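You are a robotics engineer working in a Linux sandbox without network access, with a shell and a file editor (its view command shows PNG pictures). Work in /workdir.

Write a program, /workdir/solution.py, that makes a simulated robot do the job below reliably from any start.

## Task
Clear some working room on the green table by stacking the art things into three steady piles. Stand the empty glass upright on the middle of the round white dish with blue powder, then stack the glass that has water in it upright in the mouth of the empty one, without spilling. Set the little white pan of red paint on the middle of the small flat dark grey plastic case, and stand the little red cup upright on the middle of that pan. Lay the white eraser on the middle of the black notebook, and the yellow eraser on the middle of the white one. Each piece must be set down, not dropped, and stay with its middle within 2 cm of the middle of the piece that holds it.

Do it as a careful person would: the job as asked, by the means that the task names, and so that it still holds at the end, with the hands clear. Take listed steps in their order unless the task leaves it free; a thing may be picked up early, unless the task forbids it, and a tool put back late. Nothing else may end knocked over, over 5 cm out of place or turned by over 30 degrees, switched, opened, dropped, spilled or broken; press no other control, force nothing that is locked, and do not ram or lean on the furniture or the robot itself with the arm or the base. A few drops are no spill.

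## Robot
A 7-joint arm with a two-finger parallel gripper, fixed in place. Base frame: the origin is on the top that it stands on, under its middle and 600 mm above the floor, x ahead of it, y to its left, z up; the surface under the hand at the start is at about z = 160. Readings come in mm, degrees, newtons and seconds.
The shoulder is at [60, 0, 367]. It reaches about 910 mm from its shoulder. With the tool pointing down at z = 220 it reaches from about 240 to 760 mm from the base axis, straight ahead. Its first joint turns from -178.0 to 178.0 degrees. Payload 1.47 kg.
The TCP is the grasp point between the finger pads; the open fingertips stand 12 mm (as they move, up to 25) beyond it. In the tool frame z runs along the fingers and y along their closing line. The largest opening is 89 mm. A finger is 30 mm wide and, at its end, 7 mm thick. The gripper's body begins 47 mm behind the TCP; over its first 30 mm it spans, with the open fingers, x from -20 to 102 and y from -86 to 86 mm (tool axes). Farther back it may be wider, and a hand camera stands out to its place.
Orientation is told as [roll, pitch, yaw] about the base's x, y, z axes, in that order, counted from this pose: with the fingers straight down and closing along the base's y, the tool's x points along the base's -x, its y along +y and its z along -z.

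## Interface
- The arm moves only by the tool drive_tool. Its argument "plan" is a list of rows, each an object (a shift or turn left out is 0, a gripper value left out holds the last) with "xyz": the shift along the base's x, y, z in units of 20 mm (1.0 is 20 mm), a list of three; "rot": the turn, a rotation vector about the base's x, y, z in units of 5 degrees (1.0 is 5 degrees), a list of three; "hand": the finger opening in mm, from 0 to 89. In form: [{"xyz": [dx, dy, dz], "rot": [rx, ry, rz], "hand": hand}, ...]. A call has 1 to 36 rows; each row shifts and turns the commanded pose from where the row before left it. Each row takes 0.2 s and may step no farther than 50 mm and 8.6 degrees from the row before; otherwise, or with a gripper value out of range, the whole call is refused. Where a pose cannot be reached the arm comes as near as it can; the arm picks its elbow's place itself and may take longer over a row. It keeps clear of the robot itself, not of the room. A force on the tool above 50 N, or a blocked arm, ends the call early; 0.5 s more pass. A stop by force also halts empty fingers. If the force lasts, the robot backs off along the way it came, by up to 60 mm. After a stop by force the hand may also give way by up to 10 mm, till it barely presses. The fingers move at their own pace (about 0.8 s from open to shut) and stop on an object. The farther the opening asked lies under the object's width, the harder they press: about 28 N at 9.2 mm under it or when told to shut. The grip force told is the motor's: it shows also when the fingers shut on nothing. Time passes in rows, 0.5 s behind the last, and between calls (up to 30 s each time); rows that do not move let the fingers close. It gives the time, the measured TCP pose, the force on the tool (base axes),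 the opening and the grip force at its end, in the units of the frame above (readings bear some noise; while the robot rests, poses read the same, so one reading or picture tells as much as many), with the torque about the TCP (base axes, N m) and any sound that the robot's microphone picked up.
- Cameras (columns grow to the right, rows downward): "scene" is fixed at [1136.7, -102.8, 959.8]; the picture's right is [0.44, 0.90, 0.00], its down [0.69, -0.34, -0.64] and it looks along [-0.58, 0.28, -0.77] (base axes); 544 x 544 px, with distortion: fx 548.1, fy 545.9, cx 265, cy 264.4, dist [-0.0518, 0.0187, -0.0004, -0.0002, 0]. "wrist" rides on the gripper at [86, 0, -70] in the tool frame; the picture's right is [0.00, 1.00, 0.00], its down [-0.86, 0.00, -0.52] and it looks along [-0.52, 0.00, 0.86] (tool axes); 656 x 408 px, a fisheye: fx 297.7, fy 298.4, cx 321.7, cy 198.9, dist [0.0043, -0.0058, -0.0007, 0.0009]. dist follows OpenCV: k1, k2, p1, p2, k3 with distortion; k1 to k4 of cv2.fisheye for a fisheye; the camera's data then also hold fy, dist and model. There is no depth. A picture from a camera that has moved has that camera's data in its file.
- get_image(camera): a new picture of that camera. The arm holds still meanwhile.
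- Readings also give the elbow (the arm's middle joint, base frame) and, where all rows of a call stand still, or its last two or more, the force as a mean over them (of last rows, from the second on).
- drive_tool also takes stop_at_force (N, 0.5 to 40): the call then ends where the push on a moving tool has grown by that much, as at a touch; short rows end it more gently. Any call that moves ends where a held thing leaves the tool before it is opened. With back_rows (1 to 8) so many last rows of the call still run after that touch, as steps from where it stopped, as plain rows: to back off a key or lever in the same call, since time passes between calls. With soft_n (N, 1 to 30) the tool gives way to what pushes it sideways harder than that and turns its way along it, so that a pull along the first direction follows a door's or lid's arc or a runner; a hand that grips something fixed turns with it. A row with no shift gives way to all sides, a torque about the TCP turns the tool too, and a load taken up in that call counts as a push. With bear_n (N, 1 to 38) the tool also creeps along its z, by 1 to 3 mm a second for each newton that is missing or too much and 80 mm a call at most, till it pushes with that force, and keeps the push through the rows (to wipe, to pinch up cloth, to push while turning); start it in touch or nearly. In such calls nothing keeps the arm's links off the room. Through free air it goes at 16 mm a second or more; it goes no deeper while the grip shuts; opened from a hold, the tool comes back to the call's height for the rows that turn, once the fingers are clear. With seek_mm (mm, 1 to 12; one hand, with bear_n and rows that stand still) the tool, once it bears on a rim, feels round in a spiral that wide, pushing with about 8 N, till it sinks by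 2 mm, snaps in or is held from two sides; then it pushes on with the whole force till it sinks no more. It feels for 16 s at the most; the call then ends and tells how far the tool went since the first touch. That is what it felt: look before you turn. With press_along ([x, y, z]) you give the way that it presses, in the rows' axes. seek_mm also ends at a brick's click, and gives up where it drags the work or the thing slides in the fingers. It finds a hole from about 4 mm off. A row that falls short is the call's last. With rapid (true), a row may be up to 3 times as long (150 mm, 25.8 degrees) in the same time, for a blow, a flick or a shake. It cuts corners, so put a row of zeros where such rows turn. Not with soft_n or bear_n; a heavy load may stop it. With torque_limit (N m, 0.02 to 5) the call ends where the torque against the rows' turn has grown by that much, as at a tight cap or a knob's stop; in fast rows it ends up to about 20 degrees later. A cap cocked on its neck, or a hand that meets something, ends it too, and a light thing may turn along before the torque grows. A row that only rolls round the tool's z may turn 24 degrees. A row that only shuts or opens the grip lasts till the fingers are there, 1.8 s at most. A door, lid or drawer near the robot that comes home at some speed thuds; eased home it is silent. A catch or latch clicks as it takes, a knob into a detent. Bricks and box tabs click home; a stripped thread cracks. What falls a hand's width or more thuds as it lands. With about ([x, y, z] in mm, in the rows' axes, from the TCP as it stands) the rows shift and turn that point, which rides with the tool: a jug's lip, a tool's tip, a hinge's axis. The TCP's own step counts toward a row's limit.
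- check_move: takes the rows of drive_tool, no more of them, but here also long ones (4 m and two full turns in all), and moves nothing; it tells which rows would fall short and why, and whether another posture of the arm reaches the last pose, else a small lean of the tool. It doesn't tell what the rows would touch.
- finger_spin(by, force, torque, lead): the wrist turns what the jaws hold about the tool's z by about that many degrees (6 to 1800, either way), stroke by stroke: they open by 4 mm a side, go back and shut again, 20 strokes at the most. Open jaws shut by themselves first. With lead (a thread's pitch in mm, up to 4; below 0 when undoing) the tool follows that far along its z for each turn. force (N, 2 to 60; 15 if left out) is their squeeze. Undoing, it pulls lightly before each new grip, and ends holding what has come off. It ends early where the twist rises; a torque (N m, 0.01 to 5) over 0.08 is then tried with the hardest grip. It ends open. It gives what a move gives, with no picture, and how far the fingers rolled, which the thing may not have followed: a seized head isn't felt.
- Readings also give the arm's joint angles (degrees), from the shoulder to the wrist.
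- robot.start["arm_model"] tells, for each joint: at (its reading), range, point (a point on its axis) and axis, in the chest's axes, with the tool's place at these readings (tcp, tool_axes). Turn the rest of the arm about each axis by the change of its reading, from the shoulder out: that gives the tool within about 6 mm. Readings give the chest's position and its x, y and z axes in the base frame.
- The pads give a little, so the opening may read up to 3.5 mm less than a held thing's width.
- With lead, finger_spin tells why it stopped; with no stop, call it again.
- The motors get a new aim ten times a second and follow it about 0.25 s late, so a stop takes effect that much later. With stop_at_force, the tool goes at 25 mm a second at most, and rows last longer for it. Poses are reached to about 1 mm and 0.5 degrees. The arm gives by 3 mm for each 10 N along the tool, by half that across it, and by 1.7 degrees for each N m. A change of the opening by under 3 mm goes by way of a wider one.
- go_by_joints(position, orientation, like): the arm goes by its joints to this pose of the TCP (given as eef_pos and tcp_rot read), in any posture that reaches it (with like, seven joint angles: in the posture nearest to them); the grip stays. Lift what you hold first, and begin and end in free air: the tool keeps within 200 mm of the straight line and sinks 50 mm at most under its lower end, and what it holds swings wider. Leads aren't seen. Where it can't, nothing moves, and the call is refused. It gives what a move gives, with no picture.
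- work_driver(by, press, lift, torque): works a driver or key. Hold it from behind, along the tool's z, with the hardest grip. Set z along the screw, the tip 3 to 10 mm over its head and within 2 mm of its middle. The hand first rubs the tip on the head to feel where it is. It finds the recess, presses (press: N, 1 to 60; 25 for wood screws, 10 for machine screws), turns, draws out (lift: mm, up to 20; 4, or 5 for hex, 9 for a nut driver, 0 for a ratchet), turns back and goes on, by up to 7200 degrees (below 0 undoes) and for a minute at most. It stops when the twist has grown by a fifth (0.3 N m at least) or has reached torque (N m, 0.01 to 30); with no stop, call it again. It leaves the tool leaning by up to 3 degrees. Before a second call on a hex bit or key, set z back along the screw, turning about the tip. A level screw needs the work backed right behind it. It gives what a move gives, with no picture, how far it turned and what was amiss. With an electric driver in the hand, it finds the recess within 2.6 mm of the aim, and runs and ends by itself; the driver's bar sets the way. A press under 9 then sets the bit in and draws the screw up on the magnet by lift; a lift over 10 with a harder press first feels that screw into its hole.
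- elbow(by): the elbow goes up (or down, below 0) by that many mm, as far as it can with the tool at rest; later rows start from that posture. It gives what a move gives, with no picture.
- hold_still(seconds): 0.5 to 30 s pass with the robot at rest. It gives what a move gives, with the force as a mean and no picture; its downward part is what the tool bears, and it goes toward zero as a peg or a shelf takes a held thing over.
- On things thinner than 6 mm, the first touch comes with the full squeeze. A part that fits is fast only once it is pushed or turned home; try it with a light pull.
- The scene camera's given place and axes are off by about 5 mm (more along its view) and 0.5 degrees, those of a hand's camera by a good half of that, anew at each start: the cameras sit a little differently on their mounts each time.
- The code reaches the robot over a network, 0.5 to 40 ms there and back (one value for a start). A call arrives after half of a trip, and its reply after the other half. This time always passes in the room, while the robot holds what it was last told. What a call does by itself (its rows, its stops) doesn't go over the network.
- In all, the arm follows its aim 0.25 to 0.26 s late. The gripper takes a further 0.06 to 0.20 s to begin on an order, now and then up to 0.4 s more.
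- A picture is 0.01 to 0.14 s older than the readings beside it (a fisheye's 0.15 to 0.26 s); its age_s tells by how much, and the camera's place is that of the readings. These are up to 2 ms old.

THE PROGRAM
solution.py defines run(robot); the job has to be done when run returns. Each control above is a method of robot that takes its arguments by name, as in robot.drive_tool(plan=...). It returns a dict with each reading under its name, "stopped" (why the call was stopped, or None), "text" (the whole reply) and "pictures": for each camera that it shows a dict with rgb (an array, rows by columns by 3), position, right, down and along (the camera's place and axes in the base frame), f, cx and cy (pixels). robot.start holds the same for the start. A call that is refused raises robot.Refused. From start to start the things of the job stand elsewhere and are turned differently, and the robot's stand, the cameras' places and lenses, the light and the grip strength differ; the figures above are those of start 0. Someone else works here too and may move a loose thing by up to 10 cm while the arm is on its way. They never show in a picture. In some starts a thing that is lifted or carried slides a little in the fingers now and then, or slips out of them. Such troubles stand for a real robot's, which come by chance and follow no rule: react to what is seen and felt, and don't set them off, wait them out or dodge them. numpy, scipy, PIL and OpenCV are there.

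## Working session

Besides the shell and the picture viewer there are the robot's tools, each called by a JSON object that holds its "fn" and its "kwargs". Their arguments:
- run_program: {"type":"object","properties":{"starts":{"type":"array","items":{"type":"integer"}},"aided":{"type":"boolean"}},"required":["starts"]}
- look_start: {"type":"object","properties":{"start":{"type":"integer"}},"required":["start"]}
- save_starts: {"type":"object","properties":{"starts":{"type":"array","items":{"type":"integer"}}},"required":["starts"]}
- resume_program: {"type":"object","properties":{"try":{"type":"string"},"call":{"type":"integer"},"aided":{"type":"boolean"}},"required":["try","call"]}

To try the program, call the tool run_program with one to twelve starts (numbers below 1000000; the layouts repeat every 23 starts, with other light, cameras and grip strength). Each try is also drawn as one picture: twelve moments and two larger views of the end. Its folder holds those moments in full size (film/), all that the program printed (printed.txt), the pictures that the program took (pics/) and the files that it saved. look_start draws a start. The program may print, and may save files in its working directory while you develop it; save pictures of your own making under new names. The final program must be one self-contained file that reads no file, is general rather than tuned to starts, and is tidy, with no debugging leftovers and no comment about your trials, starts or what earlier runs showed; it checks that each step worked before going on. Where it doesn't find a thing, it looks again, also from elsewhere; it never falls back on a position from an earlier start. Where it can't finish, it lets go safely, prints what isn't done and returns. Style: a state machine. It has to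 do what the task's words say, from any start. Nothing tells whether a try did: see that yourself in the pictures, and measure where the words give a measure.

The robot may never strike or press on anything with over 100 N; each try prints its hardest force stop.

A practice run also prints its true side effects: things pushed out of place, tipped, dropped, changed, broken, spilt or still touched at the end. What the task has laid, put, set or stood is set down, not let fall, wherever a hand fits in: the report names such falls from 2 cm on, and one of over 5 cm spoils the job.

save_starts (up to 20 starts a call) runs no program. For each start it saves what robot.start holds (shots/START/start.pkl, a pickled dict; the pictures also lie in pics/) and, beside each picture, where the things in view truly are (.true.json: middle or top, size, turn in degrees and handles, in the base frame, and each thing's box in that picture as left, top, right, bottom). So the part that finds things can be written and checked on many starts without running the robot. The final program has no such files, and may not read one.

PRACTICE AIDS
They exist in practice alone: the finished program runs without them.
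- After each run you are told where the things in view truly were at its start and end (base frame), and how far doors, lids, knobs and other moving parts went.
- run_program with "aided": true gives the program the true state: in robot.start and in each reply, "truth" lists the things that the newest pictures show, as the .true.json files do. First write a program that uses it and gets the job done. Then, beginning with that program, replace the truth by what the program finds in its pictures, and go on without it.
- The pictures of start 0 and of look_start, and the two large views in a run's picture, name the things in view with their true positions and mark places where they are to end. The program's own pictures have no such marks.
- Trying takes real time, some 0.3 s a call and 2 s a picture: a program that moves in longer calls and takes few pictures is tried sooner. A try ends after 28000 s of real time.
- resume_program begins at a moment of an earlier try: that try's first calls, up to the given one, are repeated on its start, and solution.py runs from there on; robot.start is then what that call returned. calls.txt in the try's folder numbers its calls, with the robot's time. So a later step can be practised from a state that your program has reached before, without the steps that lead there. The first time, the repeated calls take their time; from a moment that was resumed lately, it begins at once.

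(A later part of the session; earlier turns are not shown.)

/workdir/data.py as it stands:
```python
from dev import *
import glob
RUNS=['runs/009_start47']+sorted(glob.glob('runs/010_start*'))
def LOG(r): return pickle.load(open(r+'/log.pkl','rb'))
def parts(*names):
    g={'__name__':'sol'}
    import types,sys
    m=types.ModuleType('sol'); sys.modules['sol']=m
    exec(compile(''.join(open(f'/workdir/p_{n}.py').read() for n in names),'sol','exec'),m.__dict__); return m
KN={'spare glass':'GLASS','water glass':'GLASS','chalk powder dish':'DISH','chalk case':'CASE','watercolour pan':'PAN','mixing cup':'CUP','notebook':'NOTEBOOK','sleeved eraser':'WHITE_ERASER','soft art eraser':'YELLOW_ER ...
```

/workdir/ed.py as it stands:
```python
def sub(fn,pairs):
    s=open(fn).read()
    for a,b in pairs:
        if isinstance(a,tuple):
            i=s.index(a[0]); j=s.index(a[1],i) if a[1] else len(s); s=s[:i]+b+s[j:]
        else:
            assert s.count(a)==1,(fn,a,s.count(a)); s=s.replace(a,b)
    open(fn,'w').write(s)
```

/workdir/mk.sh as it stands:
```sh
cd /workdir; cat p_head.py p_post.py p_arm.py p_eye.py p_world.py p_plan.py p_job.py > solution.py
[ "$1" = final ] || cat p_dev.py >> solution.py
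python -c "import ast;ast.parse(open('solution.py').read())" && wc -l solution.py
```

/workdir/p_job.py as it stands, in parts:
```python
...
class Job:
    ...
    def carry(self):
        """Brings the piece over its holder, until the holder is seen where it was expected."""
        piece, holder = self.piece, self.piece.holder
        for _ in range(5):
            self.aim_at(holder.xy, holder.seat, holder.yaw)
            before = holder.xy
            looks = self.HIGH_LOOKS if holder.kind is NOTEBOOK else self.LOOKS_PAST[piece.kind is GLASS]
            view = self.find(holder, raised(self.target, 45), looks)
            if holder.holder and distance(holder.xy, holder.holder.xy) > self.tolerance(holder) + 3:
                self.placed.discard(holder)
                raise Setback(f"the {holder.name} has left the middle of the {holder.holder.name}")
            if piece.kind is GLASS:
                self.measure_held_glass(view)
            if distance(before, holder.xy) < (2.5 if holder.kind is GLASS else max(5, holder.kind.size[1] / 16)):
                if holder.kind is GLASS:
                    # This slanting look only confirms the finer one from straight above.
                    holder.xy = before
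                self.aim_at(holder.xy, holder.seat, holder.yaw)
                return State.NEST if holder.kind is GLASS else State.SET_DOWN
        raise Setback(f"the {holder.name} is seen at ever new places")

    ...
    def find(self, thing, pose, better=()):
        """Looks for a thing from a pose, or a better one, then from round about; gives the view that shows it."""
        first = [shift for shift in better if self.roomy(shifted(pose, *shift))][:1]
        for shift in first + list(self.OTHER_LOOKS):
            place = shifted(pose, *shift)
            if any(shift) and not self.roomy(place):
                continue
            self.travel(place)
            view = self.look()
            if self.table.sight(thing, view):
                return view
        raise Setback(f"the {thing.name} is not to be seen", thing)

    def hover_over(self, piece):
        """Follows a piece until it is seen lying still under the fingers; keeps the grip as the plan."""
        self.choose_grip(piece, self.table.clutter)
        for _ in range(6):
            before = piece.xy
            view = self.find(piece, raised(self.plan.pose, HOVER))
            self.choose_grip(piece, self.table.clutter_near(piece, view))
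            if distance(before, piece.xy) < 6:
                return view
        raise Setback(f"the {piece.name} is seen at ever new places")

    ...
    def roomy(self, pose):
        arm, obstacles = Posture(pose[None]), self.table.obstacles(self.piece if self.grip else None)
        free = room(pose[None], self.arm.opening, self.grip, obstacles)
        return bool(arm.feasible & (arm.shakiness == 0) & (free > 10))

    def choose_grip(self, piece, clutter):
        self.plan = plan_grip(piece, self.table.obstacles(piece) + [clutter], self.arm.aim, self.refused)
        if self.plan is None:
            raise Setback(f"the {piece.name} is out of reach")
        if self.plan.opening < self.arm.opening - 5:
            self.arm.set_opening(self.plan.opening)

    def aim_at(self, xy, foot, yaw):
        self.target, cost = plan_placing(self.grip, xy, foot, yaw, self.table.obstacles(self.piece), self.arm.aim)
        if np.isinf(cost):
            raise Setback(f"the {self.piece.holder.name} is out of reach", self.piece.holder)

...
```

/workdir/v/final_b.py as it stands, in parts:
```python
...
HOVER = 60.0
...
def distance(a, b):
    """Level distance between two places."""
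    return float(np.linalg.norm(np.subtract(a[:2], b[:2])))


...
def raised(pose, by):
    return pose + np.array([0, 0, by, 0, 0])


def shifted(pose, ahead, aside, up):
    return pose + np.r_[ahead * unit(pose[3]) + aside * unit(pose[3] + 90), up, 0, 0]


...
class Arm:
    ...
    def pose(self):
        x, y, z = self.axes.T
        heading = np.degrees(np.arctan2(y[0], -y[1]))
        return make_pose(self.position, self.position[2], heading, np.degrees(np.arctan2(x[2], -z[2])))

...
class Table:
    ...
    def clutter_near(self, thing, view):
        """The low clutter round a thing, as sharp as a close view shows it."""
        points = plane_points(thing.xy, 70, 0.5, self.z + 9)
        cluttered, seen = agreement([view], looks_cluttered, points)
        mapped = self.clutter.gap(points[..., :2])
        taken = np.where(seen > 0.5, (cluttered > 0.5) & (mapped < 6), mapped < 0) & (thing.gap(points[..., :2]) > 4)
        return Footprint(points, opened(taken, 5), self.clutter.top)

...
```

```bash
cd /workdir && python - <<'E'
from ed import sub
sub('p_job.py',[
('''        first = [shift for shift in better if self.roomy(shifted(pose, *shift))][:1]
''','''        # Fingers that lean back bring the camera low, where it would see a thing too much from the side.
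        steeper = [(0, 0, -by * pose[4]) for by in (3, 2, 1) if pose[4] < -5]
        first = [shift for shift in (*better, *steeper) if self.roomy(shifted(pose, *shift))][:1]
'''),
('''        for _ in range(6):
            before = piece.xy
            view = self.find(piece, raised(self.plan.pose, HOVER))
            self.choose_grip(piece, self.table.clutter_near(piece, view))
            if distance(before, piece.xy) < 6:
                return view
''','''        places = []
        for _ in range(6):
            places.append(piece.xy)
            view = self.find(piece, raised(self.plan.pose, HOVER))
            self.choose_grip(piece, self.table.clutter_near(piece, view))
            if any(distance(place, piece.xy) < 6 for place in places):
                return view
'''),
('''        piece, holder = self.piece, self.piece.holder
        for _ in range(5):
            self.aim_at(holder.xy, holder.seat, holder.yaw)
            before = holder.xy
''','''        piece, holder, places = self.piece, self.piece.holder, []
        for _ in range(5):
            self.aim_at(holder.xy, holder.seat, holder.yaw)
            places.append(holder.xy)
'''),
('''            if distance(before, holder.xy) < (2.5 if''','''            before = min(places, key=lambda place: distance(place, holder.xy))
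            if distance(before, holder.xy) < (2.5 if'''),
])
E
sh mk.sh; awk 'length>120{print FILENAME": "FNR": "length}' p_job.py
python - <<'E'
import cv2,numpy as np,json,glob,os
os.chdir('/workdir')
from data import mont
ims=[]
for run,key in (('029_start1015','red cup'),('029_start1017','pan'),('029_start1019','red cup')):
    print(run,[os.path.basename(f)[:3] for f in sorted(glob.glob(f'runs/{run}/pics/*wrist.png'))][14:])
E
```

```text
1372 solution.py
029_start1015 ['060', '062', '064', '071', '077', '087', '093', '095', '106', '108', '118', '123', '126', '135', '142', '145', '153', '159', '161', '164', '166']
029_start1017 ['059', '061', '064', '070', '076', '087', '090', '099', '105', '107', '117', '122', '126', '135', '142', '146', '153', '159', '161', '163', '166']
029_start1019 ['059', '061', '063', '071', '077', '086', '092', '094', '105', '107', '110', '119', '125', '128', '137', '144', '148', '159', '165', '167', '169', '171']
```

{"fn": "run_program", "kwargs": {"starts": [1013,1015,1017,1019], "aided": true}}

```text
start 1013: the program ran to its end; ended at 319 s after 135 calls; force stops 0; side effects: none; picture: runs/030_start1013/film.png
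truly, at the start (base frame, mm): spare glass middle [880.0, 271.0, 206.0], turned 162.0 degrees; chalk powder dish middle [740.0, 170.0, 165.0], turned 180.0 degrees; water glass middle [908.0, 113.0, 206.0], turned -135.0 degrees; watercolour pan middle [469.0, 100.0, 166.0], turned -40.0 degrees; chalk case middle [646.0, 125.0, 165.0], turned 15.0 degrees; mixing cup middle [499.0, 183.0, 170.0], turned 107.0 degrees; sleeved eraser middle [666.0, 245.0, 166.0], turned 180.0 degrees; notebook middle [461.0, 399.0, 167.0], turned 65.0 degrees; soft art eraser middle [404.0, 54.0, 167.0], turned 180.0 degrees
truly, at the end (base frame, mm): spare glass middle [741.0, 170.0, 215.0], turned 158.0 degrees; chalk powder dish middle [740.0, 170.0, 165.0], turned 180.0 degrees; water glass middle [741.0, 170.0, 288.0], turned -129.0 degrees; watercolour pan middle [646.0, 124.0, 178.0], turned 60.0 degrees; chalk case middle [646.0, 125.0, 165.0], turned 15.0 degrees; mixing cup middle [644.0, 124.0, 193.0], turned -120.0 degrees; sleeved eraser middle [462.0, 399.0, 179.0], turned 155.0 degrees; notebook middle [461.0, 399.0, 167.0], turned 65.0 degrees; soft art eraser middle [463.0, 400.0, 191.0], turned -25.0 degrees; electric pencil sharpener plug middle [450.0, -5.0, 175.0], turned 180.0 degrees; electric pencil sharpener cord middle [545.0, 34.0, 168.0]; chalk case lid middle [646.0, 125.0, 171.0], turned to -0.0 degrees (shut 0.0, open 140.0); light box power button middle [445.0, -95.0, 182.0], slid to -0.0 (shut 0.0, open 2.0); electric pencil sharpener middle [700.0, 5.0, 216.0], turned 180.0 degrees; shavings drawer middle [700.0, 27.0, 186.0], turned 180.0 degrees
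truly, parts that move: chalk case lid turns from 0 (shut) to 140 (open) degrees: -0 at the start, -0 to -0 on the way, -0 at the end; light box power button slides from 0 (shut) to 2 (open) mm: -0 at the start, -0 to -0 on the way, -0 at the end
All three piles stand.
pics 33 real 533 cpu 67

start 1015: the program ran to its end; ended at 334 s after 140 calls; force stops 0; side effects: none; picture: runs/030_start1015/film.png
truly, at the start (base frame, mm): spare glass middle [806.0, 337.0, 206.0], turned 32.0 degrees; chalk powder dish middle [728.0, 202.0, 165.0], turned -115.0 degrees; water glass middle [853.0, 45.0, 206.0], turned -147.0 degrees; watercolour pan middle [421.0, 175.0, 166.0], turned -66.0 degrees; chalk case middle [580.0, 281.0, 165.0], turned 105.0 degrees; mixing cup middle [446.0, 276.0, 170.0], turned 56.0 degrees; sleeved eraser middle [574.0, 159.0, 166.0], turned 180.0 degrees; notebook middle [494.0, 460.0, 167.0], turned -28.0 degrees; soft art eraser middle [421.0, 109.0, 166.0], turned 180.0 degrees; light box power button middle [445.0, -45.0, 182.0], slid to -0.0 (shut 0.0, open 2.0); spray bottle trigger middle [142.0, -196.0, 225.0], turned to -0.0 degrees (shut 0.0, open 20.0); electric pencil sharpener plug middle [450.0, 45.0, 175.0], turned 180.0 degrees
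truly, at the end (base frame, mm): spare glass middle [729.0, 204.0, 215.0], turned 5.0 degrees; chalk powder dish middle [728.0, 202.0, 165.0], turned -115.0 degrees; water glass middle [729.0, 204.0, 289.0], turned -138.0 degrees; watercolour pan middle [580.0, 279.0, 178.0], turned 105.0 degrees; chalk case middle [580.0, 281.0, 165.0], turned 105.0 degrees; mixing cup middle [580.0, 280.0, 193.0], turned 107.0 degrees; sleeved eraser middle [496.0, 460.0, 179.0], turned -117.0 degrees; notebook middle [494.0, 460.0, 167.0], turned -28.0 degrees; soft art eraser middle [499.0, 459.0, 191.0], turned -135.0 degrees; electric pencil sharpener plug middle [450.0, 45.0, 175.0], turned 180.0 degrees; electric pencil sharpener cord middle [545.0, 85.0, 170.0]; light box power button middle [445.0, -45.0, 182.0], slid to -0.0 (shut 0.0, open 2.0); chalk case lid middle [580.0, 281.0, 171.0], turned to -0.0 degrees (shut 0.0, open 140.0); electric pencil sharpener middle [700.0, 55.0, 216.0], turned 180.0 degrees; shavings drawer middle [700.0, 77.0, 186.0], turned 180.0 degrees
truly, parts that move: light box power button slides from 0 (shut) to 2 (open) mm: -0 at the start, -0 to -0 on the way, -0 at the end; spray bottle trigger turns from 0 (shut) to 20 (open) degrees: -0 at the start, -0 to -0 on the way, -0 at the end; chalk case lid turns from 0 (shut) to 140 (open) degrees: -0 at the start, -0 to -0 on the way, -0 at the end
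TAKE: the fingers did not close on the paint pan
All three piles stand.
pics 34 real 549 cpu 70

start 1017: the program ran to its end; ended at 315 s after 128 calls; force stops 0; side effects: none; picture: runs/030_start1017/film.png
truly, at the start (base frame, mm): spare glass middle [680.0, 360.0, 206.0], turned 180.0 degrees; chalk powder dish middle [818.0, 243.0, 165.0], turned -40.0 degrees; water glass middle [931.0, 12.0, 206.0], turned -114.0 degrees; watercolour pan middle [393.0, 167.0, 166.0], turned -29.0 degrees; chalk case middle [638.0, 273.0, 165.0], turned 121.0 degrees; mixing cup middle [538.0, 300.0, 170.0], turned 101.0 degrees; sleeved eraser middle [640.0, 149.0, 166.0], turned 180.0 degrees; notebook middle [460.0, 463.0, 167.0], turned 113.0 degrees; soft art eraser middle [388.0, 250.0, 166.0], turned 180.0 degrees; light box power button middle [445.0, -45.0, 182.0], slid to -0.0 (shut 0.0, open 2.0); spray bottle trigger middle [142.0, -196.0, 225.0], turned to -0.0 degrees (shut 0.0, open 20.0); electric pencil sharpener plug middle [450.0, 45.0, 175.0], turned 180.0 degrees; light box middle [610.0, -185.0, 171.0], turned 180.0 degrees; glue cap middle [260.0, -70.0, 76.0], turned 180.0 degrees; electric pencil sharpener cord middle [545.0, 84.0, 168.0]; glue stick middle [260.0, -70.0, 41.0], turned 180.0 degrees
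truly, at the end (base frame, mm): spare glass middle [818.0, 241.0, 215.0], turned 167.0 degrees; chalk powder dish middle [818.0, 243.0, 165.0], turned -40.0 degrees; water glass middle [819.0, 241.0, 288.0], turned -98.0 degrees; watercolour pan middle [638.0, 274.0, 178.0], turned -60.0 degrees; chalk case middle [638.0, 273.0, 165.0], turned 121.0 degrees; mixing cup middle [639.0, 274.0, 193.0], turned -62.0 degrees; sleeved eraser middle [461.0, 466.0, 179.0], turned -157.0 degrees; notebook middle [460.0, 463.0, 167.0], turned 113.0 degrees; soft art eraser middle [460.0, 465.0, 191.0], turned -156.0 degrees; electric pencil sharpener plug middle [450.0, 45.0, 175.0], turned 180.0 degrees; electric pencil sharpener cord middle [545.0, 84.0, 168.0]; light box power button middle [445.0, -45.0, 182.0], slid to -0.0 (shut 0.0, open 2.0); chalk case lid middle [638.0, 273.0, 171.0], turned to -0.0 degrees (shut 0.0, open 140.0); electric pencil sharpener middle [700.0, 55.0, 216.0], turned 180.0 degrees; shavings drawer middle [700.0, 77.0, 186.0], turned 180.0 degrees
truly, parts that move: light box power button slides from 0 (shut) to 2 (open) mm: -0 at the start, -0 to -0 on the way, -0 at the end; spray bottle trigger turns from 0 (shut) to 20 (open) degrees: -0 at the start, -0 to -0 on the way, -0 at the end; chalk case lid turns from 0 (shut) to 140 (open) degrees: -0 at the start, -0 to -0 on the way, -0 at the end
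All three piles stand.
pics 32 real 507 cpu 63

start 1019: the program ran to its end; ended at 342 s after 143 calls; force stops 0; side effects: none; picture: runs/030_start1019/film.png
truly, at the start (base frame, mm): spare glass middle [680.0, 310.0, 206.0], turned 180.0 degrees; chalk powder dish middle [740.0, 170.0, 165.0], turned 180.0 degrees; water glass middle [907.0, 110.0, 206.0], turned 172.0 degrees; watercolour pan middle [391.0, 75.0, 166.0], turned -165.0 degrees; chalk case middle [568.0, 272.0, 165.0], turned 138.0 degrees; mixing cup middle [497.0, 309.0, 170.0], turned -79.0 degrees; sleeved eraser middle [530.0, 184.0, 166.0], turned 180.0 degrees; notebook middle [692.0, 451.0, 167.0], turned -88.0 degrees; soft art eraser middle [538.0, 114.0, 166.0], turned 180.0 degrees
truly, at the end (base frame, mm): spare glass middle [743.0, 173.0, 215.0], turned 168.0 degrees; chalk powder dish middle [740.0, 170.0, 165.0], turned 180.0 degrees; water glass middle [743.0, 173.0, 289.0], turned 179.0 degrees; watercolour pan middle [569.0, 273.0, 178.0], turned -42.0 degrees; chalk case middle [568.0, 272.0, 165.0], turned 138.0 degrees; mixing cup middle [571.0, 275.0, 193.0], turned -35.0 degrees; sleeved eraser middle [695.0, 450.0, 179.0], turned -178.0 degrees; notebook middle [692.0, 451.0, 167.0], turned -88.0 degrees; soft art eraser middle [701.0, 453.0, 191.0], turned 3.0 degrees; electric pencil sharpener plug middle [450.0, -5.0, 175.0], turned 180.0 degrees; electric pencil sharpener cord middle [545.0, 34.0, 168.0]; chalk case lid middle [568.0, 272.0, 171.0], turned to -0.0 degrees (shut 0.0, open 140.0); electric pencil sharpener middle [700.0, 5.0, 216.0], turned 180.0 degrees; light box power button middle [445.0, -95.0, 182.0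], slid to -0.0 (shut 0.0, open 2.0); shavings drawer middle [700.0, 27.0, 186.0], turned 180.0 degrees
truly, parts that move: chalk case lid turns from 0 (shut) to 140 (open) degrees: -0 at the start, -0 to -0 on the way, -0 at the end; light box power button slides from 0 (shut) to 2 (open) mm: -0 at the start, -0 to -0 on the way, -0 at the end
TAKE: the fingers did not close on the red cup
All three piles stand.
pics 34 real 555 cpu 68
```

```bash
cd /workdir && for s in 1015 1019; do echo == $s; grep -n -B12 -A8 SETBACK runs/030_start$s/trace.txt | cut -c1-170 | sed -e 's/ j \[[^]]*\]//' | grep -v picture; done; echo == 1013; grep -A14 'APPROACH red cup' runs/030_start1013/trace.txt | grep -v -E '^  #' | cut -c1-150; grep -A4 'CHECK red cup' runs/030_start1013/trace.txt | grep sight
```

```text
== 1015
101-  #61 drive 153.2 [420.9, 176.2, 246.9] F [-0.9, 0.0, 0.4] op 59.9   
103-  sight paint pan True [420.2, 175.1] 160.0 err [-0.8, 0.1] scores [0.63]
104-  #63 drive 155.1 [420.9, 176.3, 246.8] F [0.7, 0.2, 0.4] op 47.9   
105-TAKE paint pan
106-  plan [420.2, 175.1, 187.7, 114.0, 0.0] w 32 open 48.0 ahead 0 turn 0 room [28.6]
107-  #64 drive 159.8 [420.2, 174.7, 247.6] F [0.1, -0.1, 0.1] op 47.9   
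108-  TRUTH watercolour pan [421.0, 175.0, 166.0] -> [498.0, 225.0, 166.0] tilt 0
109-  #65 drive 163.1 [420.2, 174.8, 203.2] F [-0.1, -0.9, 0.0] op 47.9 3.0  
110-  #66 drive 166.1 [420.8, 175.0, 188.5] F [0.4, -0.2, 0.2] op 47.9 3.0  
111-  #67 drive 167.2 [419.9, 175.3, 188.4] F [0.3, 0.6, 0.5] op 24.0   
112-  #68 drive 168.3 [419.9, 175.3, 188.4] F [0.5, -0.1, -0.3] op 47.9   
113:  SETBACK the fingers did not close on the paint pan
114-RECOVER paint pan
115-  #69 drive 170.8 [420.2, 175.0, 248.8] F [-0.5, -0.6, 0.5] op 47.9   
116-NEXT_STEP paint pan
117-APPROACH paint pan
118-  #70 drive 176.3 [420.4, 175.0, 246.6] F [0.1, 0.2, 0.3] op 47.9   
120-  sight paint pan True [497.2, 226.1] 160.0 err [-0.8, 1.1] scores [0.68]
121-  #72 drive 180.3 [497.9, 226.2, 248.0] F [0.4, 0.3, -1.1] op 47.9   
== 1019
127-  #75 drive 182.4 [497.9, 313.9, 251.5] F [0.5, 0.5, -0.7] op 58.0   
129-  sight red cup True [496.5, 308.9] 160.0 err [-0.5, -0.1] scores [0.75]
130-TAKE red cup
131-  plan [496.5, 308.9, 192.1, 102.0, 0.0] w 39 open 55.0 ahead 0 turn 0 room [20.7]
132-  #77 drive 184.5 [496.4, 309.5, 252.6] F [-0.2, 0.2, -0.2] op 58.0   
133-  #78 drive 185.8 [496.4, 309.5, 252.6] F [-0.3, -0.1, 0.4] op 54.7   
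134-  TRUTH mixing cup [497.0, 309.0, 170.0] -> [491.0, 236.0, 170.0] tilt 0
135-  #79 drive 188.7 [496.0, 308.7, 212.6] F [-0.7, -0.1, 0.2] op 54.7 3.0  
136-  #80 drive 192.3 [496.8, 308.7, 192.0] F [1.1, 0.2, 0.3] op 54.7 3.0  
137-  #81 drive 193.4 [496.8, 308.7, 192.0] F [-0.1, -0.6, -0.4] op 30.8   
138-  #82 drive 194.6 [496.8, 308.7, 192.0] F [0.8, -0.4, -0.5] op 54.9   
139:  SETBACK the fingers did not close on the red cup
140-RECOVER red cup
141-  #83 drive 197.1 [496.9, 308.6, 252.4] F [0.6, -0.4, 0.2] op 54.9   
142-NEXT_STEP red cup
143-APPROACH red cup
144-  #84 drive 202.3 [496.8, 308.8, 250.5] F [0.2, -1.8, -0.1] op 54.9   
146-  sight red cup True [494.0, 232.9] 160.0 err [3.0, -3.1] scores [0.66]
147-  #86 drive 206.6 [493.7, 232.8, 250.4] F [-0.2, -0.3, 0.7] op 54.9   
== 1013
APPROACH red cup
  sight red cup True [498.6, 180.6] 160.0 err [-0.4, -2.4] scores [0.73]
TAKE red cup
  plan [498.6, 180.6, 195.3, 18.0, -30.0] w 50 open 66.0 ahead 0 turn 90 room [29.4]
CARRY red cup
  sight red cup True [645.0, 123.9] 183.0 err [1.0, -0.1] scores [0.62]
```

```bash
cd /workdir && sh mk.sh final && cp solution.py v/final_c.py && awk 'length>120{print FILENAME": "FNR": "length}' solution.py; cat > ev.py <<'E'
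import sys,glob,json,os
print(os.listdir(sorted(glob.glob('runs/029_*'))[0]))
E
python ev.py; tail -3 runs/029_start1012/printed.txt
```

```text
1303 solution.py
['film', 'calls.txt', 'solution.py', 'printed.txt', 'pics', 'film.png']
The white eraser is on the notebook, 2 mm from its middle.
The yellow eraser is on the white eraser, 0 mm from its middle.
All three piles stand.
```

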